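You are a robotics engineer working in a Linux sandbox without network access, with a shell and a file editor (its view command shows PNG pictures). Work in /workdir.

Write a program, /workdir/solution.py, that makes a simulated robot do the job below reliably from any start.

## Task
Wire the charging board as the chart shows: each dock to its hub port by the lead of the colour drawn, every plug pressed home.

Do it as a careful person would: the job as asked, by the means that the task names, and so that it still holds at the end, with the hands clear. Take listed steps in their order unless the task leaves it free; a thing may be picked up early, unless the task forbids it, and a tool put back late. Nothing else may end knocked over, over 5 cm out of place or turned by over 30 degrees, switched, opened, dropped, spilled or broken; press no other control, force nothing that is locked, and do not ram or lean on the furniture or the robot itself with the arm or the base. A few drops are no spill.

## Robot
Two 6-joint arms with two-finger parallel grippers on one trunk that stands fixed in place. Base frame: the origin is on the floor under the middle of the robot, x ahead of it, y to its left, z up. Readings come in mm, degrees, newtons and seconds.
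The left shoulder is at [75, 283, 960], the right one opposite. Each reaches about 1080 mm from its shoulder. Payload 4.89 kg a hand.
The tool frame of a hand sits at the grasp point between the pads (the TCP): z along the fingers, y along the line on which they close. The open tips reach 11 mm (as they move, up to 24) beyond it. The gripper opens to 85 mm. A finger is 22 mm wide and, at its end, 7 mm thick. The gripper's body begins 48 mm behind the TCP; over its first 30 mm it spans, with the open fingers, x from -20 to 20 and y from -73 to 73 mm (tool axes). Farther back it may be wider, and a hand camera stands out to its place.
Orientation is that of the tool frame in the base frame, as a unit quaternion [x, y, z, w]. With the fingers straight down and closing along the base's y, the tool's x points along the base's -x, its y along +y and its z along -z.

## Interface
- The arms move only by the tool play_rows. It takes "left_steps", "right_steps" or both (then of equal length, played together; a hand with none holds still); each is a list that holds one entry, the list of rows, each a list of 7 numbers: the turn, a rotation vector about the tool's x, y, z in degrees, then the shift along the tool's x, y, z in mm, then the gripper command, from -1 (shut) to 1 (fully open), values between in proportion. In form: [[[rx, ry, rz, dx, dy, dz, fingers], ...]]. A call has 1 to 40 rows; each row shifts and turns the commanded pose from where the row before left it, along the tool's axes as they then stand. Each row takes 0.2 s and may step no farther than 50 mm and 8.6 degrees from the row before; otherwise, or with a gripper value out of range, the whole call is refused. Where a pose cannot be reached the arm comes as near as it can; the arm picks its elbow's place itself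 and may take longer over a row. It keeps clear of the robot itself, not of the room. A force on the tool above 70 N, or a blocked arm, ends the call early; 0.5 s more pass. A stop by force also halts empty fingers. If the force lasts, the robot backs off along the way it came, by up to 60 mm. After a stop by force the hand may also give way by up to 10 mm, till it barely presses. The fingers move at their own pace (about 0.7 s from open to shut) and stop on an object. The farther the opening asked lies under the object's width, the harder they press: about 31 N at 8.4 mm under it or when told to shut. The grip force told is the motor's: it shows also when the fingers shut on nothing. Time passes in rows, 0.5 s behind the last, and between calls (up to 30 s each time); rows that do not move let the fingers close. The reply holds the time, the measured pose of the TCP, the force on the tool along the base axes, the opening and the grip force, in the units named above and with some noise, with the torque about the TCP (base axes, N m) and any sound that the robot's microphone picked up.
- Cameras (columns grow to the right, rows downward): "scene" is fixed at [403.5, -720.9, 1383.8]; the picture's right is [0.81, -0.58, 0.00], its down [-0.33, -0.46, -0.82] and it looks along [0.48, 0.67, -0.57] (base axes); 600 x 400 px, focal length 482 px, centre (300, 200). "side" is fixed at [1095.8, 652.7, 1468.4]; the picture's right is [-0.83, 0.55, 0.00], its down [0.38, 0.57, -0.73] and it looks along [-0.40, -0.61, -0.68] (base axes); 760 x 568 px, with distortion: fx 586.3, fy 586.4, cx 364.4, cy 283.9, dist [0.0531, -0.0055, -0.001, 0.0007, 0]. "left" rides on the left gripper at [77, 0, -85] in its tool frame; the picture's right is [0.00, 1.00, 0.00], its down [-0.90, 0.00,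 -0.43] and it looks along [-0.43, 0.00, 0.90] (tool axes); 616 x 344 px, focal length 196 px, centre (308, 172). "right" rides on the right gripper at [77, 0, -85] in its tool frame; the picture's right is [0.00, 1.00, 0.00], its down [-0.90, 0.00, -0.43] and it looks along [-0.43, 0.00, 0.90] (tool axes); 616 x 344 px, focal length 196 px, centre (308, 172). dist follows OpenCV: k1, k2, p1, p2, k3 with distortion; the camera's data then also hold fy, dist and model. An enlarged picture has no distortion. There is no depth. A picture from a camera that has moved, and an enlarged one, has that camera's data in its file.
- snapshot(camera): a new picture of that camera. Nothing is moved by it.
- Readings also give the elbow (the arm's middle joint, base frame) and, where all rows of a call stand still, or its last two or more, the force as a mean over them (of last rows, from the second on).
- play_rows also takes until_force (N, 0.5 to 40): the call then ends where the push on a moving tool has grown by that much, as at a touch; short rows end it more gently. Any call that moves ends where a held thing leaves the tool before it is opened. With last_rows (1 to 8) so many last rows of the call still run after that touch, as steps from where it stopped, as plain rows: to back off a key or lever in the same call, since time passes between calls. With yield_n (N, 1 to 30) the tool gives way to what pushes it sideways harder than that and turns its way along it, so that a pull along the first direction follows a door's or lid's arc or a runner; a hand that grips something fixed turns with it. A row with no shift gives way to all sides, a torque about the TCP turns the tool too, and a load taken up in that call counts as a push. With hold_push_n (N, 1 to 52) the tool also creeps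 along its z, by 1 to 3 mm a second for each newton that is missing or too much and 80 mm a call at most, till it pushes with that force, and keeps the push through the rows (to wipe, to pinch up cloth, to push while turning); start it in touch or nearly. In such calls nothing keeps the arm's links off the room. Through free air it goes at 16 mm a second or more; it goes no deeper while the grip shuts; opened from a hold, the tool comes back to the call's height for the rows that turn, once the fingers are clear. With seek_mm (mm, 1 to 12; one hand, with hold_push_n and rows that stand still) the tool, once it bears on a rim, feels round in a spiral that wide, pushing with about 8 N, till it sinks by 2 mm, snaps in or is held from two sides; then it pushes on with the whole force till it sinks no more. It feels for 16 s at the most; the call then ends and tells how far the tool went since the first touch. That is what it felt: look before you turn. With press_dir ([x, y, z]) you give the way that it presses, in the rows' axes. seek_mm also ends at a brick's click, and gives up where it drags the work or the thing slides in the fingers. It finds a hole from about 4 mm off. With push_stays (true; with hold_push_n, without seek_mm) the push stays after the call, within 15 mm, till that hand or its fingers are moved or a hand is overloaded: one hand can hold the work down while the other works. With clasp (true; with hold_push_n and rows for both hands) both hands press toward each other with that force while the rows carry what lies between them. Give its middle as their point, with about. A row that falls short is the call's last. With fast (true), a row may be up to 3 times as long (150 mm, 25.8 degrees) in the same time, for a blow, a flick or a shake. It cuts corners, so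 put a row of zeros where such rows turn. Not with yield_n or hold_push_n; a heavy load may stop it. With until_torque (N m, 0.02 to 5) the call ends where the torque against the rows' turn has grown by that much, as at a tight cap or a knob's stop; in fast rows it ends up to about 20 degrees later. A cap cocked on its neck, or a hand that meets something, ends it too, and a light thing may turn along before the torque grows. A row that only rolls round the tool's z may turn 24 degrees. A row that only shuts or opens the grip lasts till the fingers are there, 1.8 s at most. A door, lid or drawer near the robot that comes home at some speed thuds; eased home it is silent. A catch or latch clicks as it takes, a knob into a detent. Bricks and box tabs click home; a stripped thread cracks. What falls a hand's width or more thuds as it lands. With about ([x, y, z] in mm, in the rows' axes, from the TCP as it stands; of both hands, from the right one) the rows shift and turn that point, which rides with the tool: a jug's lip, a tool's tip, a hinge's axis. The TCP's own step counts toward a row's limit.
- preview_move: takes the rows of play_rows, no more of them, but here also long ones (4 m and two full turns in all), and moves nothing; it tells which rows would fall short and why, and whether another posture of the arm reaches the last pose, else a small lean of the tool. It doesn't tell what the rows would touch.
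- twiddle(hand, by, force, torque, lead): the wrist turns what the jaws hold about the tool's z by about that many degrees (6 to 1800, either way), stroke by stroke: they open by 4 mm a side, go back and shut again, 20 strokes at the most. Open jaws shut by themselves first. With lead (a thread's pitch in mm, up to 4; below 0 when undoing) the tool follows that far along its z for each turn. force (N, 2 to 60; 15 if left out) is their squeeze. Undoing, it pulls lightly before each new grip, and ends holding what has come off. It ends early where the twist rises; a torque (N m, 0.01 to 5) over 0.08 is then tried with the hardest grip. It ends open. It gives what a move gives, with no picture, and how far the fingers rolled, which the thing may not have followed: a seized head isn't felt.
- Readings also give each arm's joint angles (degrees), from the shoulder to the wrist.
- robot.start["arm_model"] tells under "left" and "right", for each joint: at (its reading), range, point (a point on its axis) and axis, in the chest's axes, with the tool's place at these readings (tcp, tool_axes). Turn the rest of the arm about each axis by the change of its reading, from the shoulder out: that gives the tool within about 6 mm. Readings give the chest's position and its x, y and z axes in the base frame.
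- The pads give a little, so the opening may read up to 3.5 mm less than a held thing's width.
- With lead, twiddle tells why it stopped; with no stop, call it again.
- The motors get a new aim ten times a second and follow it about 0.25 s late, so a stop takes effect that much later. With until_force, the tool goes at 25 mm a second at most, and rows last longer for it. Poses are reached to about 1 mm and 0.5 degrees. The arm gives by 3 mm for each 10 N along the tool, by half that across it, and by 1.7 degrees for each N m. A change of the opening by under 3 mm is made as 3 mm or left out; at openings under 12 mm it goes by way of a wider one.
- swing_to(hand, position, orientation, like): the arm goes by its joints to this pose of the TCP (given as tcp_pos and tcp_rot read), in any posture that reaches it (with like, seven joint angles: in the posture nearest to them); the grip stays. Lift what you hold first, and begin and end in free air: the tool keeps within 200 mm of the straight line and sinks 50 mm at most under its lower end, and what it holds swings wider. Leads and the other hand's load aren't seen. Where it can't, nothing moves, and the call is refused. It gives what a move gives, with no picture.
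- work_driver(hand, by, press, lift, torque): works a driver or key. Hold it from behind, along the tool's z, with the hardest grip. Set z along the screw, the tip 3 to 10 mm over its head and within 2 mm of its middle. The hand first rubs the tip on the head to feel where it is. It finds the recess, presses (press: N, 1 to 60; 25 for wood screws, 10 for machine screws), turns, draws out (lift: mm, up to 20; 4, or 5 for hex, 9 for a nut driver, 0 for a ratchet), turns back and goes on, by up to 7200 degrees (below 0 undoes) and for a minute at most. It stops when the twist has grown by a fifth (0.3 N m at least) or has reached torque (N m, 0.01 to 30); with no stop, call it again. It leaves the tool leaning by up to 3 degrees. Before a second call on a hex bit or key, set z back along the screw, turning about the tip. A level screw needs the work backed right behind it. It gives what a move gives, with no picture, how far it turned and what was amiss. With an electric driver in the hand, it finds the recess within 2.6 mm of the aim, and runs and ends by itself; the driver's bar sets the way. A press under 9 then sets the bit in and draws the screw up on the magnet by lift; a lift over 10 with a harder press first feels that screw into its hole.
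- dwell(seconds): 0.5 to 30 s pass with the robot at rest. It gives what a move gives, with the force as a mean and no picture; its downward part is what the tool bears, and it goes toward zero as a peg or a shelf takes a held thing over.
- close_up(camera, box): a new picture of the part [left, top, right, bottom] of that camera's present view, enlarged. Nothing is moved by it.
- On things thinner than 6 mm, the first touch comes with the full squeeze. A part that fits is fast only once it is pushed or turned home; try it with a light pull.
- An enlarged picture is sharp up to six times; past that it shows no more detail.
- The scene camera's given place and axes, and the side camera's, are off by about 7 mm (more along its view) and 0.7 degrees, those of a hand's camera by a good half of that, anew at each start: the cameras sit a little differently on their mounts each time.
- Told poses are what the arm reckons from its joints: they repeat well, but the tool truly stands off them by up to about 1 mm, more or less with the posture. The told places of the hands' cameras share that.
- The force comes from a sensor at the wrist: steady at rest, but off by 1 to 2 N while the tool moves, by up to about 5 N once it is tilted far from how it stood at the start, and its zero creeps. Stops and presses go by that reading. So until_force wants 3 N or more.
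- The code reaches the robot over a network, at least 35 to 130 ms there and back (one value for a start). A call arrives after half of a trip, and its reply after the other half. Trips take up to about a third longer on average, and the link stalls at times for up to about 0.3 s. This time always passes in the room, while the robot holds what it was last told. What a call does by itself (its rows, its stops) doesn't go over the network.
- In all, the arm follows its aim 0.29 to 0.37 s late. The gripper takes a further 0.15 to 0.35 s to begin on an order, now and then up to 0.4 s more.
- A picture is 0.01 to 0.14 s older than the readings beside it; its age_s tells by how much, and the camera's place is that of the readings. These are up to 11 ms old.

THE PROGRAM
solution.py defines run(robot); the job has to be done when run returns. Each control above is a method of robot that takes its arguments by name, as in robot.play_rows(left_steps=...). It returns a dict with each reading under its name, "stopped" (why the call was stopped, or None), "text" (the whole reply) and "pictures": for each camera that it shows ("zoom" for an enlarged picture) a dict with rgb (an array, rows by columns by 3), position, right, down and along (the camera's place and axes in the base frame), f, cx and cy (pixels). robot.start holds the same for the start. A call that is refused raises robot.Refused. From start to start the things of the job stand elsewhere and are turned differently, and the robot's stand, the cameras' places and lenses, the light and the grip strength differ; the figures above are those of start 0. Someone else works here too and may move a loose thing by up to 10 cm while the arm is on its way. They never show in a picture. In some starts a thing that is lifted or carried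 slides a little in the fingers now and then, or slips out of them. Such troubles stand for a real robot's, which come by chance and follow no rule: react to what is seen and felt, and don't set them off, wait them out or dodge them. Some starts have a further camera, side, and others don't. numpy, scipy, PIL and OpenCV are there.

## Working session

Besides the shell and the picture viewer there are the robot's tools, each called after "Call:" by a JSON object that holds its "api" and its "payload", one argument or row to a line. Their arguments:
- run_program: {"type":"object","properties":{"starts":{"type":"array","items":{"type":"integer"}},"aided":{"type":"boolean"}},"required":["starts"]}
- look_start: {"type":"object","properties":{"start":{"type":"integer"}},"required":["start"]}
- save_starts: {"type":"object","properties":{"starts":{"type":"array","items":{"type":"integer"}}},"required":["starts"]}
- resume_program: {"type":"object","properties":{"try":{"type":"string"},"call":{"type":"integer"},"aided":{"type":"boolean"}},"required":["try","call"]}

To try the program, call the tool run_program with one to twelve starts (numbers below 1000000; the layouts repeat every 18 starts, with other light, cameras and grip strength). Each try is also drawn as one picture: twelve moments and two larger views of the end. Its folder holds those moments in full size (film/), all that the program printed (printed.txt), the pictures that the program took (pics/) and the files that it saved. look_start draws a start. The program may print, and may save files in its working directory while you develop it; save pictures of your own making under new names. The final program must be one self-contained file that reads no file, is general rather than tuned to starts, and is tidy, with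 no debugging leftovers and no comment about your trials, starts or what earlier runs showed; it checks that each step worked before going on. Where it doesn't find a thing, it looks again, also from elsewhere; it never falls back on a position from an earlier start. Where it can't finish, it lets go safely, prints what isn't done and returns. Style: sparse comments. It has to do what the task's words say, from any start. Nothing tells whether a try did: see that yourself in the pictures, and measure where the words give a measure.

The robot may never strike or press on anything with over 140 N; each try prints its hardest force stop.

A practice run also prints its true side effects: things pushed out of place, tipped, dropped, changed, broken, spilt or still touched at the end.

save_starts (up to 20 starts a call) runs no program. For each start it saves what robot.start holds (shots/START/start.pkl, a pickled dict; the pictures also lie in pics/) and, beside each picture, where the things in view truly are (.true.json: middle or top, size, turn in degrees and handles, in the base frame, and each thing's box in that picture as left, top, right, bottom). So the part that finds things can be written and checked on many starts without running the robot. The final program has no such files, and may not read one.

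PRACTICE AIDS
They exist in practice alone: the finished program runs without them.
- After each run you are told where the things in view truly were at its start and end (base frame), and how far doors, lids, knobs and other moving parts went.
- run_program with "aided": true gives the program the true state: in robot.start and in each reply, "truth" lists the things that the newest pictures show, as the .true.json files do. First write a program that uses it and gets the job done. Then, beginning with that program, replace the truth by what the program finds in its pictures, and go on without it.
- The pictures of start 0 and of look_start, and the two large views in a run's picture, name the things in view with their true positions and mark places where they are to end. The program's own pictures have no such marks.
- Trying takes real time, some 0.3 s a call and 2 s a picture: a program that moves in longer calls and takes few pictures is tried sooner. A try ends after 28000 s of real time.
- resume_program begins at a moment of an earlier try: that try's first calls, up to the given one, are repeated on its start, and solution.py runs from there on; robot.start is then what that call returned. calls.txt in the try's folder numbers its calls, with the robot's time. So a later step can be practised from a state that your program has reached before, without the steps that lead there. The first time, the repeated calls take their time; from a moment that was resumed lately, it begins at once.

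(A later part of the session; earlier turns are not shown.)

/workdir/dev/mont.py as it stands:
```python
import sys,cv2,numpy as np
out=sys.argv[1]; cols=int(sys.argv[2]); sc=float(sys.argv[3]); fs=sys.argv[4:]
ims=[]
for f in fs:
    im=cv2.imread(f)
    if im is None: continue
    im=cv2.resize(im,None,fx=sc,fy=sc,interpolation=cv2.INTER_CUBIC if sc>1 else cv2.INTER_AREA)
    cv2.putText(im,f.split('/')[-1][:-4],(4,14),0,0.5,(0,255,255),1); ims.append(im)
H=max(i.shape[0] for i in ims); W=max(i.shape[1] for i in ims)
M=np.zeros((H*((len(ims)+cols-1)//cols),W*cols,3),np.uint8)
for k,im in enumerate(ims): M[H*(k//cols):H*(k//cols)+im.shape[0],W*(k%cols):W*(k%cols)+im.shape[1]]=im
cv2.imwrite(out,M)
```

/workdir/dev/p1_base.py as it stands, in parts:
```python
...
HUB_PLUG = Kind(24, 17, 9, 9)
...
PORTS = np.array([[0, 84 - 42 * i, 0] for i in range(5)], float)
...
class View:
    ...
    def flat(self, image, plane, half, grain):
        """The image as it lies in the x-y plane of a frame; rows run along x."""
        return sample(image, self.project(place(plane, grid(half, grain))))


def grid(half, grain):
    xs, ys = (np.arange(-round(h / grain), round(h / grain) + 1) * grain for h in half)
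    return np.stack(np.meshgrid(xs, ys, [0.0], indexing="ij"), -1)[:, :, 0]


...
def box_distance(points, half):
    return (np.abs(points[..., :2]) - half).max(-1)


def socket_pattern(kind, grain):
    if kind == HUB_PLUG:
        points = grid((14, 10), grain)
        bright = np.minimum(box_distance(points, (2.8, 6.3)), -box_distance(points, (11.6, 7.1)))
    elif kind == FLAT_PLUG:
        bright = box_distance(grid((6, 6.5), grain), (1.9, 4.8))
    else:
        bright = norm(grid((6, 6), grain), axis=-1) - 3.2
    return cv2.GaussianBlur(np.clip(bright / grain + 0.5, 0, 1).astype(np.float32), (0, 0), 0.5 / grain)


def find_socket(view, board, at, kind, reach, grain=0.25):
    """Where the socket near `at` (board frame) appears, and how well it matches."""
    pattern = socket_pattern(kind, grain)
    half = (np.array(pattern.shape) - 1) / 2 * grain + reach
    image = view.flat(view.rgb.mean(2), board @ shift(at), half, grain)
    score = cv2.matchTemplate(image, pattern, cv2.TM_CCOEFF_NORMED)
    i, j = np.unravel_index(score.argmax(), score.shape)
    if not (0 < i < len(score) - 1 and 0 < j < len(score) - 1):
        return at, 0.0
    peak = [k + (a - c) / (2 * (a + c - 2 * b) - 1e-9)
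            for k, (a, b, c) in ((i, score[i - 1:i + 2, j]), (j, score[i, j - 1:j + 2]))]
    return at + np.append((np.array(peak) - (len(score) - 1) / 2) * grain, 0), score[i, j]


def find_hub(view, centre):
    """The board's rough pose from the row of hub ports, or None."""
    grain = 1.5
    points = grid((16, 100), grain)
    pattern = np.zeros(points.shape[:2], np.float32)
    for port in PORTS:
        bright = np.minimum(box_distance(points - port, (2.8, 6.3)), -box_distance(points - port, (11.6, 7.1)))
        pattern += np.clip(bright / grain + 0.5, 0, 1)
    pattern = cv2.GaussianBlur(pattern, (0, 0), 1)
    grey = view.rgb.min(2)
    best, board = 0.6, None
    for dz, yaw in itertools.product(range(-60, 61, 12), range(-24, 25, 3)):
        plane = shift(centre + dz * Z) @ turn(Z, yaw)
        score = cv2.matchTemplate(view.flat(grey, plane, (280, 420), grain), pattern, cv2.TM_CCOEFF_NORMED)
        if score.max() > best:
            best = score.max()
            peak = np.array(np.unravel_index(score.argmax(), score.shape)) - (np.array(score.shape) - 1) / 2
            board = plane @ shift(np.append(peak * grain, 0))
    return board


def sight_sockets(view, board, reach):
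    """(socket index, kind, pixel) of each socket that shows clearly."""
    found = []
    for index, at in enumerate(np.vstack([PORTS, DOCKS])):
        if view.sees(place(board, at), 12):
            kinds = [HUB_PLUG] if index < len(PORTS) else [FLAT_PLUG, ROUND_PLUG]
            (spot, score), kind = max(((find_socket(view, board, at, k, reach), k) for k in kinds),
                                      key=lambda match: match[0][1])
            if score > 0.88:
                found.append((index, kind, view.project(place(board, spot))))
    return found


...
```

```bash
cd /workdir; cat dev/t5.py; cat dev/kin.py; cat dev/lib0.py; cat dev/e6.py
```

```text
import sys,pickle,time; sys.path.insert(0,'dev')
from p1_base import *
np.set_printoptions(precision=2,suppress=True,linewidth=150)
d='runs/007_start0/'
def L(n): return pickle.load(open(d+n+'.pkl','rb'))[0]
t=time.time(); board=find_hub(View(L('c0')),np.array([700,0,780.])); print(board,time.time()-t)
S=[]
for n in ['c0','c2','c5','c7']:
    v=View(L(n)); S.append((v,sight_sockets(v,board,12))); print(len(S[-1][1]),[k.width for _,k,_ in S[-1][1]])
board,fix,err=adjust(S,board); print(board,fix,err,time.time()-t)
print(read_chart(View(L('c3'),fix),board),read_chart(View(L('c4'),fix),board))
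for ns,c,p in[(('p0','p2'),'red',[667,-205,744]),(('p1','p3'),'red',[704,-225,744]),(('p4','p5'),'green',[706,165,745]),(('c0','c5'),'red',[680,-210,745]),(('c1','c5'),'blue',[940,-270,745])]:
    t=time.time()
    for s in find_plugs([View(L(n),fix if c!='green' else np.eye(4)) for n in ns],c,[HUB_PLUG,FLAT_PLUG,ROUND_PLUG],np.array(p),50):
        print(ns,s.kind,s.pose[:3,3],Rotation.from_matrix(s.pose[:3,:3]).as_euler('xyz',degrees=True),s.score,time.time()-t)
for i in range(18):
    s=pickle.load(open(f'shots/{i}/start.pkl','rb'))
    for h in('right','left'):
        b=find_hub(View(s['pictures'][h]),np.array([700,0,780.]))
        if b is not None: print(i,h,b[:3,3],np.degrees(np.arctan2(b[1,0],b[0,0]))); break
import numpy as np
from scipy.spatial.transform import Rotation as Rot
LIM=np.array([[-170,170],[-95,112],[2,164],[-66,273],[-170,170],[-175,175]])
def ik(h,p,R):
    s=1 if h=='right' else -1
    z=R[:,2]; P5=np.asarray(p,float)-242*z-np.array([60,-420*s,960.])
    rho=np.hypot(P5[0],P5[1])
    a=np.arctan2(P5[1],P5[0])-np.arcsin(s*134/rho)
    u=np.array([np.cos(a),np.sin(a),0]); n=np.array([-np.sin(a),np.cos(a),0])
    w=np.cross(z,n); sn=np.linalg.norm(w); w/=sn
    P4=P5-100*w; r,hh=P4@u,P4[2]; d=np.hypot(r,hh)
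    c=(d*d-425**2-392**2)/(2*425*392)
    q3=np.arccos(np.clip(c,-1,1)); q1=np.arctan2(r,hh)-np.arctan2(392*np.sin(q3),425+392*np.cos(q3))
    q4=q1+q3+np.arctan2(w[2],w@u)
    q5=np.arctan2(sn,s*(z@n))
    x=R[:,0]; q6=s*np.arctan2(-(np.cross(-w,x)@z),-w@x)*-1
    return np.degrees([s*a,q1,q3,q4,q5,q6]),d,P4[2]+960
if __name__=='__main__':
    import pickle,json,glob,sys
    sys.path.insert(0,'dev')
    from lib0 import *
    s=pickle.load(open('shots/0/start.pkl','rb'))
    for h in('left','right'): print(ik(h,s[h+'_tcp_pos'],Rot.from_quat(s[h+'_tcp_rot']).as_matrix()),s[h+'_joint angles'])
    for th in (45,55,60):
      out=[]
      for i in range(18):
        T={}
        for f in glob.glob(f'shots/{i}/pics/*.true.json'):
            for t in json.load(open(f))['things']:
                if 'plug' in t['name'] and t['size'][0]==17: T[t['name']]=t
        for n,t in T.items():
            h='right' if n[0] in 'rb' else 'left'
            ya=np.radians(t['yaw']); a=np.array([-np.sin(ya),np.cos(ya),0])
            z=a*np.sin(np.radians(th))+np.array([0,0,-np.cos(np.radians(th))])
            x=a*np.cos(np.radians(th))+np.array([0,0,np.sin(np.radians(th))])
            R=np.column_stack([x,np.cross(z,x),z])
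            p=np.array(t['centre'])+[0,0,5]-20*z
            q,d,z4=ik(h,p,R)
            out.append([*q,d,z4-740])
            if d>810 or z4<740+90: print(th,i,n,t['centre'],t['yaw'],q,round(d),round(z4-740))
      out=np.array(out); print(out.min(0),out.max(0))
    for tilt in (30,45):
     for h in('left','right'):
      for p in ([865,160,800],[865,0,800],[865,-160,800],[865,-160,900],[765,0,800]):
        t=np.radians(tilt); R=frame([np.sin(t),0,-np.cos(t)],[0,1,0])
        print(tilt,h,p,ik(h,p,R))
import numpy as np, cv2, pickle
from scipy.spatial.transform import Rotation as Rot
np.set_printoptions(precision=2, suppress=True, linewidth=150)
def unit(v):
    v=np.asarray(v,float); return v/np.linalg.norm(v)
def frame(z,y):
    z=unit(z); y=unit(np.asarray(y,float)-z*np.dot(y,z)); return np.column_stack([np.cross(y,z),y,z])
CAMP=np.array([77.,0,-85]); CAMZ=unit([-0.43,0,0.9028])
class Bot:
    def __init__(s,robot):
        s.r=robot; s.last=robot.start; s.grip={'left':1.,'right':1.}; s.n=0
        for h in s.grip: s.grip[h]=min(1,s.last[h+'_opening']/42.5-1)
    def pose(s,h):
        return np.array(s.last[h+'_tcp_pos'],float), Rot.from_quat(s.last[h+'_tcp_rot']).as_matrix()
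    def rows(s,p0,R0,p1,R1,g,step=40,ang=7):
        rv=Rot.from_matrix(R0.T@R1).as_rotvec()
        n=int(max(1,np.ceil(np.linalg.norm(p1-p0)/step),np.ceil(np.degrees(np.linalg.norm(rv))/ang)))
        out=[]; R=R0; d=(p1-p0)/n; dR=Rot.from_rotvec(rv/n).as_matrix()
        for i in range(n):
            out.append([*np.degrees(rv/n),*(R.T@d),g]); R=R@dR
        return [[float(x) for x in r] for r in out]
    def go(s,h,p=None,R=None,g=None,step=40,ang=7,hold=0,**kw):
        p0,R0=s.pose(h)
        p=p0 if p is None else np.asarray(p,float); R=R0 if R is None else R
        if g is not None: s.grip[h]=g
        rows=s.rows(p0,R0,p,R,s.grip[h],step,ang)+[[0,0,0,0,0,0,s.grip[h]]]*hold
        for i in range(0,len(rows),40):
            s.last=s.r.play_rows(**{h+'_steps':[rows[i:i+40]]},**kw)
            if s.last['stopped']: print('STOP',s.last['stopped']); break
        q,Q=s.pose(h)
        print('go',h,p,'err',q-p,np.degrees(Rot.from_matrix(R.T@Q).as_rotvec()),'F',s.last[h+'_wrist_force'],'open',s.last[h+'_opening'],'J',s.last[h+'_joint angles'],'t',s.last['time'])
        return s.last
    def camto(s,h,target,d,along,right):
        C=frame(along,right)
        T=frame(CAMZ,[0,1,0])
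        R=C@T.T
        p=np.asarray(target,float)-d*unit(along)-R@CAMP
        return s.go(h,p,R)
    def save(s,name,pic):
        pickle.dump((pic,{k:v for k,v in s.last.items() if k not in('pictures',)}),open(name+'.pkl','wb'))
        cv2.imwrite(name+'.png',pic['rgb'][:,:,::-1])
    def snap(s,h,name):
        r=s.r.snapshot(camera=h); pic=r['pictures'][h]; s.save(name,pic); return pic
    def zoom(s,h,name,box):
        r=s.r.close_up(camera=h,box=[int(round(x)) for x in box]); pic=r['pictures']['zoom']; s.save(name,pic); return pic
def proj(pic,P):
    d=np.asarray(P,float)-pic['position']; z=d@pic['along']
    return np.stack([pic['cx']+pic['f']*(d@pic['right'])/z, pic['cy']+pic['f']*(d@pic['down'])/z],-1)
def ray(pic,uv):
    uv=np.asarray(uv,float)
    return (uv[...,:1]-pic['cx'])/pic['f']*pic['right']+(uv[...,1:]-pic['cy'])/pic['f']*pic['down']+pic['along']
def hit(pic,uv,z):
    r=ray(pic,uv); return pic['position']+r*((z-pic['position'][2])/r[...,2:])
UP=np.array([0,0,1.])
def pickR(a,th):
    t=np.radians(th); z=a*np.sin(t)-UP*np.cos(t); x=a*np.cos(t)+UP*np.sin(t)
    return np.column_stack([x,np.cross(z,x),z])
def G(o): return o/42.5-1
def zoomat(b,h,name,P,k):
    pic=b.r.snapshot(camera=h)['pictures'][h] if h in('scene','side') else None
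    if pic is None:
        p,R=b.pose(h); C=R@frame(CAMZ,[0,1,0]); pic=dict(position=p+R@CAMP,right=C[:,1],down=-C[:,0],along=C[:,2],f=196.3,cx=308,cy=172); H,W=344,616
    else: H,W=pic['rgb'].shape[:2]
    u,v=proj(pic,P); w,hh=W/k/2,H/k/2
    u=np.clip(u,w,W-w); v=np.clip(v,hh,H-hh)
    return b.zoom(h,name,[u-w,v-hh,u+w,v+hh])
def Rz(a): return Rot.from_euler('z',a,degrees=True).as_matrix()
def tilt(t): 
    t=np.radians(t); return frame([np.sin(t),0,-np.cos(t)],[0,1,0])
def run(robot):
    b=Bot(robot)
    # gripper seen from the other hand
    b.go('right',[600,-80,900],tilt(0),G(17))
    C=frame([0,-1,0],[1,0,0])
    b.camto('left',[600,-80,990],380,unit([0,-1,-0.0]),[1,0,0])
    b.snap('left','g0'); zoomat(b,'left','g1',[600,-80,990],1.25)
    b.go('right',[600,-80,900],Rz(90)@tilt(0),G(17),hold=2)
    zoomat(b,'left','g2',[600,-80,990],1.25)
    zoomat(b,'left','g3',[600,-80,920],3)
    b.go('right',g=G(36),hold=3)
    zoomat(b,'left','g4',[600,-80,920],3)
    b.go('left',[550,400,1050],tilt(0))
    h='right'
    b.go(h,[760,-40,960],tilt(0),1,hold=2); zoomat(b,h,'c0',[800,-10,784],1.5)
    b.go(h,[800,-40,900],tilt(0),1,hold=2); zoomat(b,h,'c1',[800,-10,784],1.2)
    zoomat(b,h,'d0',[865,-10,784],6);zoomat(b,h,'d1',[865,-90,784],6);zoomat(b,h,'d2',[765,-10,784],6)
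    b.go(h,[780,-10,920],tilt(35),1,hold=2); zoomat(b,h,'c2',[800,-10,784],1.2)
    b.go(h,[760,-10,1000],tilt(65),1,hold=2); b.snap(h,'c3')
    b.go(h,[760,-150,960],tilt(65),1,hold=2); b.snap(h,'c4')
    b.go(h,[800,-100,920],Rz(90)@tilt(-35),1,hold=2); b.snap(h,'c5')
    b.go(h,[760,-60,920],Rz(90)@tilt(0),1,hold=2); b.snap(h,'c6')
    b.go(h,[760,0,920],Rz(-60)@tilt(0),1,hold=2); b.snap(h,'c7')
    b.go(h,[650,-215,850],Rz(-27)@tilt(0),1,hold=2)
    b.camto('right',[685,-215,744],150,[0,0,-1],[0,1,0])
    zoomat(b,h,'p0',[667,-205,744],6); zoomat(b,h,'p1',[704,-225,744],6)
    b.go(h,[685,-215,790],tilt(40),1,hold=2)
    zoomat(b,h,'p2',[667,-205,744],6); zoomat(b,h,'p3',[704,-225,744],6)
    b.go(h,[550,-400,1050],tilt(0))
    h='left'
    b.camto(h,[686,171,744],260,[0,0,-1],[0,1,0])
    b.camto(h,[686,171,744],150,[0,0,-1],[0,1,0])
    zoomat(b,h,'p4',[706,165,745],6)
    b.go(h,[686,171,800],tilt(40),1,hold=2)
    zoomat(b,h,'p5',[706,165,745],6)
```

View /workdir/start0/pics/000_scene.png

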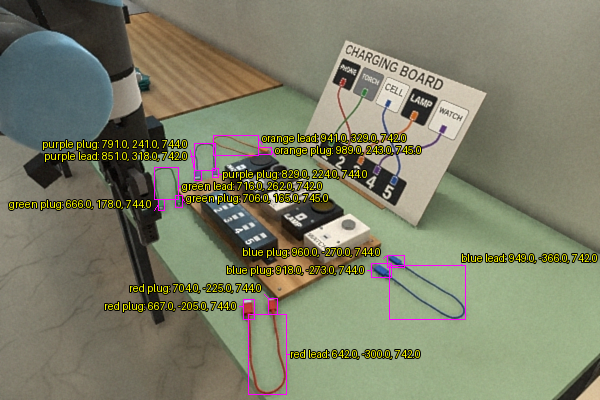

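```bash
cd /workdir; python dev/mont.py v/m.png 2 1 runs/007_start0/c0.png runs/007_start0/c2.png runs/007_start0/c3.png runs/007_start0/c5.png runs/007_start0/c7.png runs/007_start0/c1.png; ls shots/0 shots/0/pics; python -c "
import json;d=json.load(open('shots/0/pics/'+__import__('os').listdir('shots/0/pics')[0].split('.')[0]+'.true.json'));print(json.dumps(d)[:3000])"
```

```text
shots/0:
pics
start.pkl

shots/0/pics:
000_left.json
000_left.png
000_left.true.json
000_right.json
000_right.png
000_right.true.json
000_scene.json
000_scene.png
000_scene.true.json
000_side.json
000_side.png
000_side.true.json
{"time_s": 0.0, "things": [{"name": "red lead", "centre": [642.0, -300.0, 742.0], "corners": [[696.0, -240.0, 744.0], [658.0, -222.0, 744.0], [601.0, -350.0, 742.0], [630.0, -361.0, 742.0]], "top_z": 744.0, "box": [248, 314, 286, 394]}, {"name": "red plug", "centre": [667.0, -205.0, 744.0], "size": [17.0, 9.0, 42.0], "yaw": -27.0, "tilt": 90, "foot_top_z": [740.0, 749.0], "box": [243, 299, 254, 319]}, {"name": "red plug", "centre": [704.0, -225.0, 744.0], "size": [13.0, 8.0, 38.0], "yaw": -27.0, "tilt": 90, "foot_top_z": [740.0, 748.0], "box": [268, 298, 277, 314]}, {"name": "green lead", "centre": [716.0, 262.0, 742.0], "corners": [[749.0, 317.0, 742.0], [717.0, 327.0, 742.0], [672.0, 196.0, 744.0], [712.0, 183.0, 745.0]], "top_z": 745.0, "box": [154, 167, 178, 199]}, {"name": "green plug", "centre": [666.0, 178.0, 744.0], "size": [17.0, 9.0, 42.0], "yaw": 162.0, "tilt": 90, "foot_top_z": [740.0, 749.0], "box": [158, 199, 164, 210]}, {"name": "green plug", "centre": [706.0, 165.0, 745.0], "size": [11.0, 10.0, 42.0], "yaw": 162.0, "tilt": 90, "foot_top_z": [740.0, 750.0], "box": [175, 195, 182, 207]}, {"name": "blue lead", "centre": [949.0, -366.0, 742.0], "corners":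 [[971.0, -423.0, 742.0], [961.0, -286.0, 744.0], [920.0, -292.0, 744.0], [942.0, -430.0, 742.0]], "top_z": 744.0, "box": [389, 265, 465, 319]}, {"name": "blue plug", "centre": [918.0, -273.0, 744.0], "size": [17.0, 9.0, 42.0], "yaw": 6.0, "tilt": 90, "foot_top_z": [740.0, 749.0], "box": [371, 263, 391, 277]}, {"name": "blue plug", "centre": [960.0, -270.0, 744.0], "size": [13.0, 8.0, 38.0], "yaw": 6.0, "tilt": 90, "foot_top_z": [740.0, 748.0], "box": [387, 255, 404, 267]}, {"name": "orange lead", "centre": [941.0, 329.0, 742.0], "corners": [[983.0, 262.0, 745.0], [939.0, 391.0, 742.0], [908.0, 381.0, 742.0], [943.0, 249.0, 744.0]], "top_z": 745.0, "box": [213, 135, 258, 155]}, {"name": "orange plug", "centre": [948.0, 231.0, 744.0], "size": [17.0, 9.0, 42.0], "yaw": -163.0, "tilt": 90, "foot_top_z": [740.0, 749.0]}, {"name": "orange plug", "centre": [989.0, 243.0, 745.0], "size": [11.0, 10.0, 42.0], "yaw": -163.0, "tilt": 90, "foot_top_z": [740.0, 750.0], "box": [258, 147, 271, 154]}, {"name": "purple lead", "centre": [851.0, 318.0, 742.0], "corners": [[892.0, 364.0, 742.0], [862.0, 380.0, 742.0], [799.0, 258.0, 744.0], [836.0, 239.0, 744.0]], "top_z": 744.0, "box": [194, 143, 215, 170]}, {"name": "purple plug", "centre": [791.0, 241.0, 744.0], "size": [17.0, 9.0, 42.0], "yaw": 155.0, "tilt": 90, "foot_top_z": [740.0, 749.0], "box": [194, 170, 201, 180]}, {"name": "purple plug", "centre": [829.0, 224.0, 744.0], "size": [13.0, 8.0, 38.0], "yaw": 155.0, "tilt": 90, "foot_top_z": [740.0, 748.0], "box": [212, 168, 218, 177]}]}
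```

View /workdir/v/m.png

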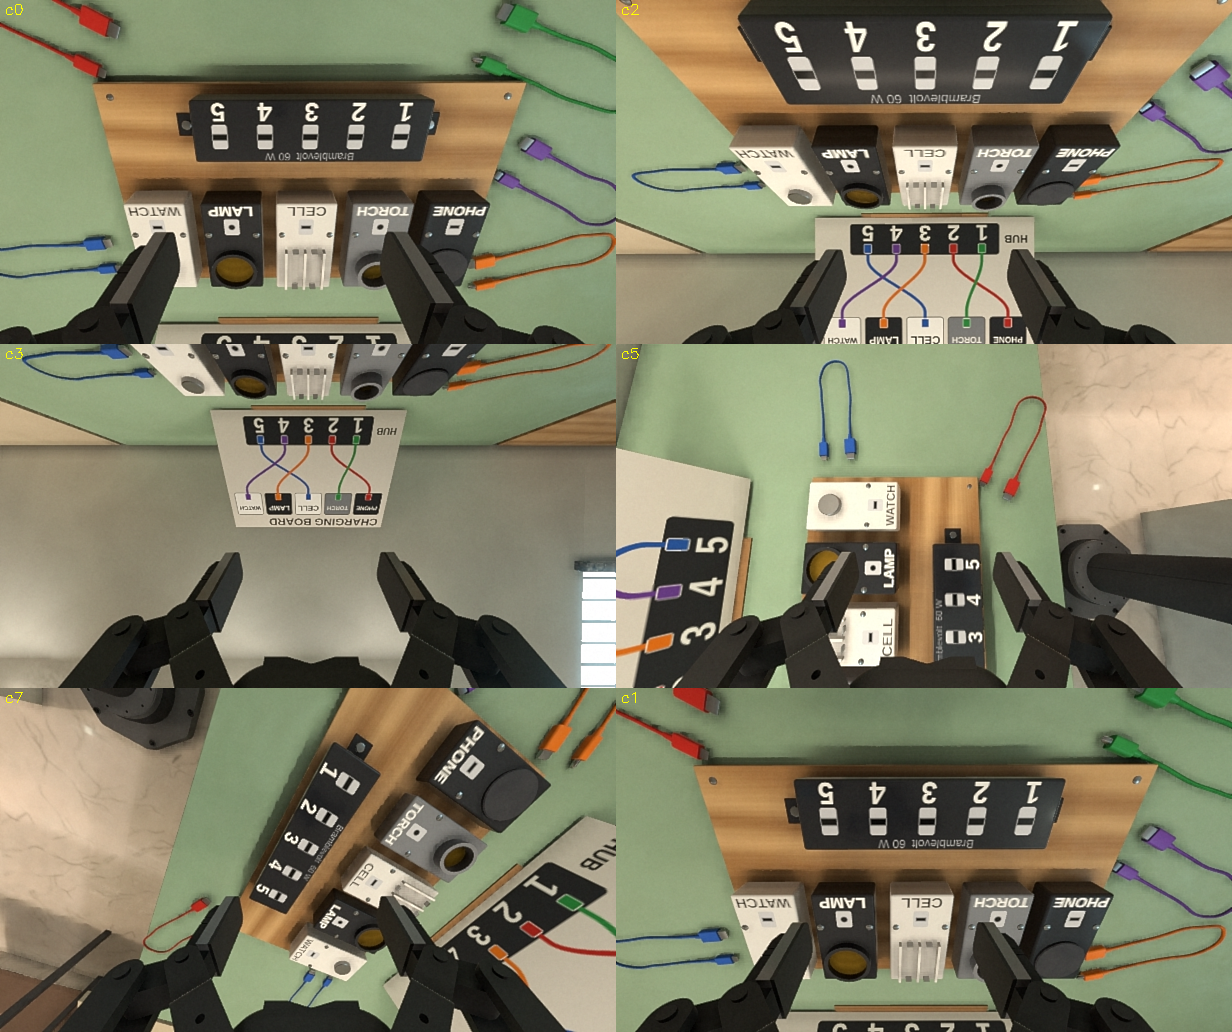

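```bash
cd /workdir; python - <<'E'
import re
s=open('dev/p1_base.py').read()
s=s.replace('''def socket_pattern(kind, grain):
    if kind == HUB_PLUG:
        points = grid((14, 10), grain)
        bright = np.minimum(box_distance(points, (2.8, 6.3)), -box_distance(points, (11.6, 7.1)))
''','''def port_face(points):
    return np.minimum(box_distance(points, (2.8, 6.3)), -box_distance(points, (11.6, 7.1)))


def match(image, pattern):
    """Normalised correlation; a faint chequer keeps blank areas from matching."""
    chequer = np.indices(image.shape).sum(0) % 2
    return cv2.matchTemplate(image + np.float32(0.02) * chequer.astype(np.float32), pattern, cv2.TM_CCOEFF_NORMED)


def socket_pattern(kind, grain):
    if kind == HUB_PLUG:
        bright = port_face(grid((14, 10), grain))
''')
s=s.replace("score = cv2.matchTemplate(image, pattern, cv2.TM_CCOEFF_NORMED)\n    i, j","score = match(image, pattern)\n    i, j")
s=s.replace('''    pattern = np.zeros(points.shape[:2], np.float32)
    for port in PORTS:
        bright = np.minimum(box_distance(points - port, (2.8, 6.3)), -box_distance(points - port, (11.6, 7.1)))
        pattern += np.clip(bright / grain + 0.5, 0, 1)
    pattern = cv2.GaussianBlur(pattern, (0, 0), 1)
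''','''    pattern = sum(np.clip(port_face(points - port) / grain + 0.5, 0, 1) for port in PORTS)
    pattern = cv2.GaussianBlur(pattern.astype(np.float32), (0, 0), 1)
''')
s=s.replace("score = cv2.matchTemplate(view.flat(grey, plane, (280, 420), grain), pattern, cv2.TM_CCOEFF_NORMED)","score = match(view.flat(grey, plane, (250, 330), grain), pattern)")
s=s.replace("range(-60, 61, 12), range(-24, 25, 3)","range(-48, 49, 12), range(-21, 22, 3)")
s=s.replace("(spot, score), kind = max(((find_socket(view, board, at, k, reach), k) for k in kinds),\n                                      key=lambda match: match[0][1])","(spot, score), kind = max(((find_socket(view, board, at, k, reach), k) for k in kinds),\n                                      key=lambda option: option[0][1])")
open('dev/p1_base.py','w').write(s)
E
python dev/t5.py
```

```text
[[  1.    0.    0.  767.5]
 [  0.    1.    0.   -9. ]
 [  0.    0.    1.  780. ]
 [  0.    0.    0.    1. ]] 3.6870062351226807
10 [17, 17, 17, 17, 17, 13, 11, 13, 11, 13]
10 [17, 17, 17, 17, 17, 13, 11, 13, 11, 13]
6 [17, 17, 17, 13, 11, 13]
10 [17, 17, 17, 17, 17, 13, 11, 13, 11, 13]
[[  1.    -0.     0.   764.3 ]
 [  0.     1.     0.   -10.01]
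 [  0.     0.     1.   784.68]
 [  0.     0.     0.     1.  ]] [[ 1.   -0.   -0.   -1.01]
 [ 0.    1.    0.   -1.62]
 [ 0.   -0.    1.   -2.98]
 [ 0.    0.    0.    1.  ]] 0.04739990498339887 4.352060556411743
{'red': (1, 0), 'orange': (2, 3), 'green': (0, 1), 'blue': (4, 2), 'purple': (3, 4)} None
('p0', 'p2') Kind(length=24, width=17, thick=9, metal=9) [ 667.58 -204.8   744.73] [ 7.03  0.01 63.12] 0.9397636 0.5326747894287109
('p1', 'p3') Kind(length=22, width=13, thick=8, metal=7) [ 705.41 -223.16  744.55] [ 2.32 -0.17 62.9 ] 0.85255957 0.5040640830993652
('p4', 'p5') Kind(length=22, width=13, thick=8, metal=7) [705.05 166.73 742.77] [ 120.89    1.46 -108.12] 0.8133177 0.5024776458740234
('c0', 'c5') Kind(length=24, width=11, thick=10, metal=9) [ 703.97 -225.47  744.71] [-3.85 -9.12 64.38] 0.64308727 0.955559253692627
0 left [760.  -13.5 780. ] 0.0
1 right [659.5  93.  780. ] 0.0
2 right [710.5  43.5 792. ] 0.0
3 right [713.5  36.  792. ] 0.0
4 right [667.  -16.5 792. ] 0.0
5 right [667.  -64.5 780. ] 0.0
6 right [722.5 -60.  780. ] 0.0
7 right [664.  -58.5 780. ] 0.0
8 right [667.  42. 780.] 0.0
9 right [ 563.5 -103.5  792. ] 0.0
10 right [605.5  -9.  792. ] 0.0
11 right [ 707.5 -108.   792. ] 0.0
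12 right [ 610. -111.  792.] 0.0
13 right [664.   40.5 780. ] 0.0
14 right [607.  84. 792.] 0.0
15 right [659.5 -10.5 792. ] 0.0
16 right [664.   -1.5 780. ] 0.0
17 right [572.5  -6.  756. ] 0.0
```

```bash
cd /workdir; cut -c1-170 runs/007_start0/printed.txt | head -30; echo; cut -c1-200 runs/005_start0/printed.txt | head -50; python - <<'E'
import pickle
for i in range(18):
    s=pickle.load(open(f'shots/{i}/start.pkl','rb'))
    print(i,s['left_tcp_pos'],s['right_tcp_pos'],s['left_tcp_rot'],s['right_tcp_rot'],list(s['pictures']))
print(s.keys()); print(s['text'][:1500] if 'text' in s else '')
E
```

```text
go right [600. -80. 900.] err [-0.8 -0.1 -0.6] [0.23 0.34 0.  ] F [0.1, 0.0, 0.0] open 17.5 J [20.1, 26.1, 0.0, 94.5, 120.3, 90.1, 20.1] t 1.8
go left [ 600.    190.15 1022.97] err [-0.8   0.35  0.93] [-0.09 -0.11  0.16] F [-2.2, 0.5, 1.9] open 85.1 J [-13.3, 13.2, 0.0, 108.0, 95.5, 28.3, -118.8] t 5.7
go right [600. -80. 900.] err [0.9 0.1 0.1] [0.08 0.08 0.16] F [-0.3, -0.3, -0.4] open 17.5 J [20.1, 26.1, 0.0, 94.5, 120.7, 90.2, -69.8] t 9.5
go right [600.9 -79.9 900.1] err [0.  0.1 0. ] [0. 0. 0.] F [-0.3, 0.0, -0.1] open 36.3 J [20.1, 26.1, 0.0, 94.4, 120.6, 90.2, -69.8] t 11.5
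go left [ 550.  400. 1050.] err [ 0.6 -0.1  1.1] [-0.34  0.    0.23] F [-0.4, 0.7, -0.2] open 85.1 J [-13.4, -1.2, 0.0, 104.8, 103.7, 90.3, -13.6] t 15.4
go right [760. -40. 960.] err [-0.7  0.5 -0.1] [0. 0. 0.] F [-0.4, -0.5, -0.4] open 85.1 J [18.9, 44.5, 0.0, 54.5, 98.9, 90.0, 18.9] t 19.1
go right [800. -40. 900.] err [ 0.6 -0.5  0.4] [0. 0. 0.] F [-0.4, 0.2, -0.6] open 85.1 J [17.9, 52.4, 0.0, 48.8, 101.2, 90.0, 17.9] t 20.6
go right [780. -10. 920.] err [ 0.1 -0.2 -0.1] [-0.25 -0.17 -0.04] F [0.4, -1.4, 0.9] open 85.1 J [24.3, 41.9, 0.0, 80.9, 155.6, 103.5, 20.2] t 22.9
go right [ 760.  -10. 1000.] err [0.4 1.4 0.3] [ 0.13  0.   -0.22] F [-0.7, -1.9, 2.2] open 85.1 J [28.4, 41.6, 0.0, 90.7, 194.3, 115.6, 12.7] t 25.1
go right [ 760. -150.  960.] err [-0.7 -0.7 -0.3] [ 0.13  0.   -0.22] F [0.3, -1.5, 2.0] open 85.1 J [15.3, 38.5, 0.0, 106.3, 209.0, 103.9, 6.4] t 27.0
go right [ 800. -100.  920.] err [ 0.2  0.1 -0.4] [-0.1  -0.54  0.05] F [-1.7, 0.7, -0.2] open 85.1 J [22.8, 61.0, 0.0, 32.1, 78.1, 121.5, -62.9] t 31.7
go right [760. -60. 920.] err [0.  0.2 0.7] [ 0.    0.16 -0.32] F [-0.4, -0.4, -0.3] open 85.1 J [17.4, 44.3, 0.0, 60.7, 105.0, 90.1, -72.8] t 33.9
go right [760.   0. 920.] err [ 0.2 -0.2  0.3] [ 0.26 -0.02 -0.1 ] F [0.2, -0.3, -0.1] open 85.1 J [21.5, 49.2, 0.0, 51.9, 100.8, 90.0, 81.4] t 39.4
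go right [ 650. -215.  850.] err [-1.1  0.2 -1.3] [-0.14 -0.08  0.29] F [0.1, 0.0, 0.0] open 85.1 J [6.8, 28.3, 0.0, 100.1, 128.5, 89.9, 34.1] t 41.9
go right [ 717.97 -215.    784.15] err [-0.07  0.9  -0.05] [-0.26 -0.06 -0.41] F [-0.7, 1.5, -1.0] open 85.1 J [5.3, 52.3, 0.0, 64.2, 91.2, 87.5, 4.4] t 43.8
go right [ 685. -215.  790.] err [0.4 0.  0.3] [ 0.18 -0.13 -0.19] F [0.1, -1.6, 1.4] open 85.1 J [8.5, 41.4, 0.0, 118.1, 199.3, 95.7, 6.3] t 47.0
go right [ 550. -400. 1050.] err [-0.2  0.3  0.5] [-0.23 -0.23  0.11] F [-0.2, 0.1, -0.5] open 85.1 J [-13.6, -1.4, 0.0, 105.0, 103.8, 89.8, -13.5] t 49.6
go left [718.97 171.   894.15] err [-0.37 -0.3   0.35] [ 0.22 -0.06  0.05] F [-0.8, 0.1, 0.0] open 85.1 J [8.4, 48.4, 0.0, 54.4, 77.6, 86.2, 7.6] t 52.2
go left [718.97 171.   784.15] err [-0.07  0.1   0.65] [0.22 0.07 0.05] F [0.0, 0.2, 0.0] open 85.1 J [8.4, 54.1, 0.0, 60.5, 89.4, 86.2, 7.6] t 53.5
go left [686. 171. 800.] err [0.2 0.3 0. ] [0.   0.12 0.  ] F [0.5, -0.5, 0.9] open 85.1 J [13.3, 41.0, 0.0, 115.1, 195.2, 98.5, 10.3] t 56.6

go right [741.6  31.8 825. ] err [0.  0.4 0.2] [ 0.03 -0.17  0.11] F [0.1, -1.3, 1.1] open 16.8 J [28.9, 49.1, 0.0, 83.8, 164.5, 106.1, 24.4] t 70.9
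STOP stopped in row 5 (right hand): the force on the tool changed by as much as was asked; the commanded pose now lies on the row's line, as far along as the tool got
go right [741.6  31.8 809. ] err [ 0.   0.3 12.2] [ 0.03 -0.17  0.11] F [-0.4, -1.5, 2.4] open 16.8 J [28.9, 49.5, 0.0, 83.8, 164.9, 106.2, 24.4] t 72.5
# -4 0 [-4.   0.3  0.2] [-0.5, -1.3, 2.1]
go right [741.6  32.1 825.2] err [ 0.4 -0.3  0. ] [-0.07  0.56 -0.22] F [-0.5, -1.7, 0.8] open 16.8 J [28.7, 49.0, 0.0, 83.6, 163.7, 105.7, 24.0] t 74.5
go right [742.6  31.8 825. ] err [-0.1 -0.4  0.2] [-0.18 -0.17 -0.18] F [-0.4, -1.4, 1.0] open 16.8 J [28.7, 49.2, 0.0, 83.9, 164.9, 105.9, 23.9] t 75.6
STOP stopped in row 5 (right hand): the force on the tool changed by as much as was asked; the commanded pose now lies on the row's line, as far along as the tool got
go right [742.6  31.8 809. ] err [-0.1 -0.3 12. ] [ 0.18 -0.17  0.18] F [-0.3, -1.6, 1.8] open 16.8 J [28.8, 49.6, 0.0, 83.8, 165.0, 106.3, 24.4] t 77.2
# -3 0 [-3.1 -0.3  0. ] [-0.5, -1.9, 1.4]
go right [742.5  31.5 825. ] err [ 0.1  0.  -0.1] [-0.36  0.34 -0.01] F [-0.5, -1.6, 1.3] open 16.8 J [28.6, 49.1, 0.0, 83.8, 164.4, 105.5, 24.1] t 79.2
go right [743.6  31.8 825. ] err [ 0.3  0.1 -0.3] [-0.18 -0.17 -0.18] F [-0.6, -1.4, 1.3] open 16.8 J [28.7, 49.3, 0.0, 83.6, 164.7, 105.9, 23.9] t 80.2
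STOP stopped in row 5 (right hand): the force on the tool changed by as much as was asked; the commanded pose now lies on the row's line, as far along as the tool got
go right [743.6  31.8 809. ] err [ 0.5  0.  11.7] [-0.18 -0.17 -0.18] F [0.2, -1.4, 1.6] open 16.8 J [28.7, 49.7, 0.0, 83.6, 165.1, 105.9, 23.9] t 81.7
# -2 0 [-1.4  0.  -0.1] [0.4, -1.5, 1.3]
go right [744.2  31.8 824.9] err [-0.8  0.7 -0.1] [ 0.47  0.09 -0.03] F [-0.6, -1.4, 0.4] open 16.8 J [29.0, 49.4, 0.0, 83.2, 163.7, 106.5, 24.5] t 83.7
go right [744.6  31.8 825. ] err [ 0.4 -0.7 -0.1] [ 0.18 -0.17  0.18] F [-0.6, -1.2, 0.6] open 16.8 J [28.7, 49.4, 0.0, 83.3, 164.4, 106.2, 24.4] t 84.7
STOP stopped in row 6 (right hand): the force on the tool changed by as much as was asked; the commanded pose now lies on the row's line, as far along as the tool got
go right [744.6  31.8 809. ] err [-0.3  0.3 10.2] [ 0.07 -0.38  0.22] F [-0.3, -1.8, 1.9] open 16.8 J [28.8, 50.0, 0.0, 83.5, 165.3, 106.3, 24.4] t 86.5
# -1 0 [-1.   0.  -1.4] [0.4, -1.5, 2.0]
go right [744.6  31.8 823.6] err [ 0.  -0.1  0.2] [0.18 0.34 0.18] F [0.1, -1.6, 0.7] open 16.8 J [28.7, 49.5, 0.0, 83.1, 163.8, 106.1, 24.5] t 88.5
go right [745.6  31.8 825. ] err [ 0.2  0.1 -0.8] [-0.11 -0.28  0.03] F [-0.3, -0.9, 0.8] open 16.8 J [28.7, 49.6, 0.0, 83.3, 164.9, 106.0, 24.0] t 89.5
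STOP stopped in row 5 (right hand): the force on the tool changed by as much as was asked; the commanded pose now lies on the row's line, as far along as the tool got
go right [745.6  31.8 809. ] err [-0.2  0.  10.4] [-0.11 -0.28  0.03] F [-0.1, -1.0, 1.9] open 16.8 J [28.7, 50.0, 0.0, 83.4, 165.4, 106.0, 24.0] t 91.2
# 0 0 [-0.2  0.  -1.4] [0.0, -1.0, 1.3]
go right [745.4  31.8 823.6] err [ 0.  -0.1  0.3] [ 0.18 -0.02 -0.18] F [-0.1, -1.1, 0.7] open 16.8 J [28.8, 49.6, 0.0, 83.1, 164.2, 106.2, 24.0] t 93.2
go right [746.6  31.8 825. ] err [-0.1 -0.6 -0.2] [-0.03  0.45 -0.11] F [0.0, -1.1, 0.4] open 16.8 J [28.5, 49.4, 0.0, 83.0, 163.7, 105.7, 24.0] t 94.2
STOP stopped in row 4 (right hand): the force on the tool changed by as much as was asked; the commanded pose now lies on the row's line, as far along as the tool got
go right [746.6  31.8 809. ] err [-0.2  0.1 12.3] [-0.03  0.45 -0.11] F [-0.8, -0.8, 1.4] open 16.8 J [28.6, 49.8, 0.0, 82.9, 164.0, 105.7, 24.1] t 95.5
# 1 0 [0.8 0.1 0.4] [-0.6, -1.0, 1.2]
go right [746.4  31.9 825.4] err [0. 0. 0.] [-0.11 -0.28  0.03] F [-0.6, -1.3, 0.8] open 16.8 J [28.7, 49.5, 0.0, 83.3, 164.7, 106.0, 24.0] t 97.5
# 0 [0.8 0.1 3.4] [-0.6, -1.4, 0.9] ['right_elbow: [340.8, -259.0, 1236.0]']
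# 1 [0.8 0.2 2.4] [-0.5, -1.4, 1.4] ['right_elbow: [340.9, -258.0, 1235.1]']
# 2 [0.8 0.1 1.3] [-0.4, -1.5, 1.0] ['right_elbow: [340.9, -258.0, 1235.1]']
# 3 [0.5 0.  0.5] [-3.6, -2.0, 2.9] ['right_elbow: [342.0, -258.1, 1233.9]']
# 4 [0.2 0.  0. ] [-0.9, -1.4, 1.7] ['right_elbow: [342.0, -258.1, 1233.9]']
# 5 [ 0.3 -0.1 -0.5] [-0.3, -1.3, 3.1] ['right_elbow: [342.0, -258.1, 1233.9]']
# 6 [ 0.4 -0.2 -1.4] [-2.3, -0.9, 4.7] ['right_elbow: [342.0, -258.0, 1233.1]']
# 7 [ 0.3  0.3 -1.9] [-2.2, -3.3, 5.2] ['right_elbow: [342.9, -257.1, 1233.1]']
# 8 [ 0.3  0.2 -2.2] [-2.5, -1.2, 7.2] ['right_elbow: [342.9, -257.1, 1233.1]']
# 9 [ 0.1  0.3 -2.3] [-0.9, -2.0, 7.4] ['right_elbow: [343.0, -256.9, 1232.1]']
# 10 [ 0.2  0.2 -2.5] [-2.7, -1.3, 9.2] ['right_elbow: [343.0, -256.9, 1232.1]']
# 11 [ 0.   0.2 -2.7] [-1.7, -2.4, 10.7] ['right_elbow: [343.0, -256.9, 1232.1]']
# 12 [ 0.2 -0.1 -4.2] [-3.1, -1.3, 11.2] ['right_elbow: [343.8, -256.9, 1231.1]']
# 13 [ 0.1  0.  -4.3] [-1.6, -2.3, 11.1] ['right_elbow: [343.8, -256.9, 1231.1]']
   T [765.0, 32.0, 801.0] 90.0 3 [780.0, 822.0]
   T [704.0, -171.0, 748.0] -59.0 70 [738.0, 758.0]
go right [745.7  31.8 816.7] err [-0.1  0.   0. ] [-0.   -0.14 -0.  ] F [-0.3, -1.4, 1.2] open 28.1 J [28.8, 50.3, 0.0, 83.7, 166.5, 106.3, 24.0] t 117.9
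go right [716.92  31.8  857.66] err [ 1.28 -0.5  -5.36] [ 0.11  0.72 -0.03] F [0.2, -0.7, 0.8] open 28.1 J [29.8, 44.7, 0.0, 87.6, 163.9, 106.6, 25.0] t 119.0
   T [765.0, 32.0, 801.0] 90.0 3 [780.0, 822.0]
   T [704.0, -171.0, 748.0] -59.0 70 [738.0, 758.0]
0 [681.5, 354.8, 1012.8] [522.3, -203.6, 1010.4] [0.0, 1.0, 0.0, 0.0] [0.0, 1.0, 0.0, 0.0] ['scene', 'right', 'left', 'side']
1 [571.6, 359.6, 1016.8] [596.3, -95.4, 1063.4] [0.001, 1.0, 0.0, 0.001] [0.0, 1.0, 0.0, -0.001] ['scene', 'right', 'left', 'side']
2 [639.9, 432.9, 1056.2] [545.2, -130.4, 1032.5] [0.0, 1.0, 0.0, 0.001] [0.001, 1.0, 0.0, 0.0] ['scene', 'right', 'left', 'side']
3 [586.4, 282.4, 1091.3] [534.5, -167.5, 1097.6] [0.0, 1.0, 0.0, 0.0] [0.0, 1.0, 0.001, 0.001] ['scene', 'right', 'left', 'side']
4 [623.1, 361.3, 1016.0] [668.9, -178.1, 998.6] [0.0, 1.0, 0.0, 0.0] [0.0, 1.0, 0.0, 0.001] ['scene', 'right', 'left', 'side']
5 [563.1, 290.7, 1061.4] [666.1, -355.2, 1012.5] [0.0, 1.0, 0.0, 0.0] [0.0, 1.0, -0.002, 0.001] ['scene', 'right', 'left', 'side']
6 [610.7, 285.0, 1032.8] [564.0, -183.2, 1048.4] [0.0, 1.0, 0.0, 0.001] [0.0, 1.0, 0.0, -0.001] ['scene', 'right', 'left', 'side']
7 [519.6, 211.3, 1097.5] [577.3, -205.4, 1007.1] [0.001, 1.0, 0.0, 0.001] [0.0, 1.0, 0.0, 0.0] ['scene', 'right', 'left', 'side']
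8 [528.3, 327.1, 1064.4] [535.4, -165.0, 1089.6] [0.001, 1.0, 0.0, 0.0] [0.0, 1.0, 0.001, 0.0] ['scene', 'right', 'left', 'side']
9 [518.2, 215.7, 1059.2] [526.0, -302.4, 1004.6] [0.0, 1.0, 0.0, 0.0] [0.0, 1.0, 0.0, 0.0] ['scene', 'right', 'left', 'side']
10 [653.3, 268.7, 1024.7] [531.8, -177.1, 1049.9] [0.001, 1.0, 0.0, 0.001] [-0.001, 1.0, 0.0, 0.0] ['scene', 'right', 'left', 'side']
11 [569.9, 257.8, 1106.2] [500.0, -252.9, 1093.2] [0.0, 1.0, 0.0, -0.001] [0.0, 1.0, 0.0, 0.0] ['scene', 'right', 'left', 'side']
12 [538.3, 155.8, 1038.5] [538.7, -277.3, 1060.3] [0.0, 1.0, 0.0, 0.0] [0.0, 1.0, 0.0, 0.0] ['scene', 'right', 'left', 'side']
13 [574.7, 417.1, 1062.9] [529.1, -182.9, 1069.1] [0.0, 1.0, 0.0, 0.0] [-0.002, 1.0, 0.0, -0.001] ['scene', 'right', 'left', 'side']
14 [539.2, 459.1, 1025.0] [555.5, -75.0, 1056.3] [0.0, 1.0, -0.001, 0.0] [0.001, 1.0, 0.0, 0.0] ['scene', 'right', 'left', 'side']
15 [570.2, 289.5, 1064.7] [537.7, -158.1, 1070.0] [-0.001, 1.0, 0.0, 0.0] [0.0, 1.0, 0.0, 0.0] ['scene', 'right', 'left', 'side']
16 [501.6, 250.5, 1104.2] [621.4, -269.2, 1056.0] [0.0, 1.0, 0.0, 0.0] [0.0, 1.0, 0.0, 0.0] ['scene', 'right', 'left', 'side']
17 [626.4, 342.8, 1045.4] [662.5, -287.5, 1097.5] [0.0, 1.0, 0.0, 0.0] [0.001, 1.0, 0.0, 0.0] ['scene', 'right', 'left', 'side']
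dict_keys(['stopped', 'text', 'time', 'left_tcp_pos', 'left_tcp_rot', 'left_wrist_force', 'left_ft_torque', 'left_opening', 'left_gripper_force', 'left_joint angles', 'left_elbow', 'right_tcp_pos', 'right_tcp_rot', 'right_wrist_force', 'right_ft_torque', 'right_opening', 'right_gripper_force', 'right_joint angles', 'right_elbow', 'chest position', 'chest axes', 'pictures', 'arm_model'])
time: 0.0
left_tcp_pos: [626.4, 342.8, 1045.4]
left_tcp_rot: [0.0, 1.0, 0.0, 0.0]
left_wrist_force: [0.0, 0.0, 0.0]
left_ft_torque: [0.0, 0.0, 0.0]
left_opening: 85.2
left_gripper_force: 0.1
left_joint angles: [-5.8, 10.1, 0.0, 93.3, 103.4, 90.0, -5.8]
left_elbow: [134.8, 420.9, 1378.1]
right_tcp_pos: [662.5, -287.5, 1097.5]
right_tcp_rot: [0.001, 1.0, 0.0, 0.0]
right_wrist_force: [0.0, 0.0, 0.0]
right_ft_torque: [0.0, 0.0, 0.0]
right_opening: 85.2
right_gripper_force: 0.0
right_joint angles: [-0.1, 15.2, 0.0, 79.3, 94.5, 90.0, 0.0]
right_elbow: [170.8, -413.3, 1370.2]
chest position: [-0.1, 0.1, 959.9]
chest axes: [[1.0, -0.0002, 0.0], [0.0002, 1.0, 0.0], [0.0, 0.0, 1.0]]
```

```bash
cd /workdir; python dev/mont.py v/m.png 3 0.8 $(for i in 1 8 9 11 13 14 15 2 4; do echo shots/$i/pics/000_scene.png; done); cat runs/005_start0/calls.txt | cut -c1-220 | head -20
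```

```text
1 1.5 s play_rows
2 5.9 s play_rows
3 7.9 s play_rows
4 10.0 s play_rows
5 10.1 s close_up
6 12.2 s play_rows
7 18.4 s play_rows
8 21.3 s play_rows
9 21.3 s close_up
10 21.4 s snapshot
11 22.5 s play_rows
12 23.9 s play_rows
13 25.0 s dwell
14 25.0 s close_up
15 26.3 s play_rows
16 27.4 s play_rows
17 28.7 s play_rows
18 29.7 s dwell
19 29.8 s close_up
20 31.1 s play_rows
```

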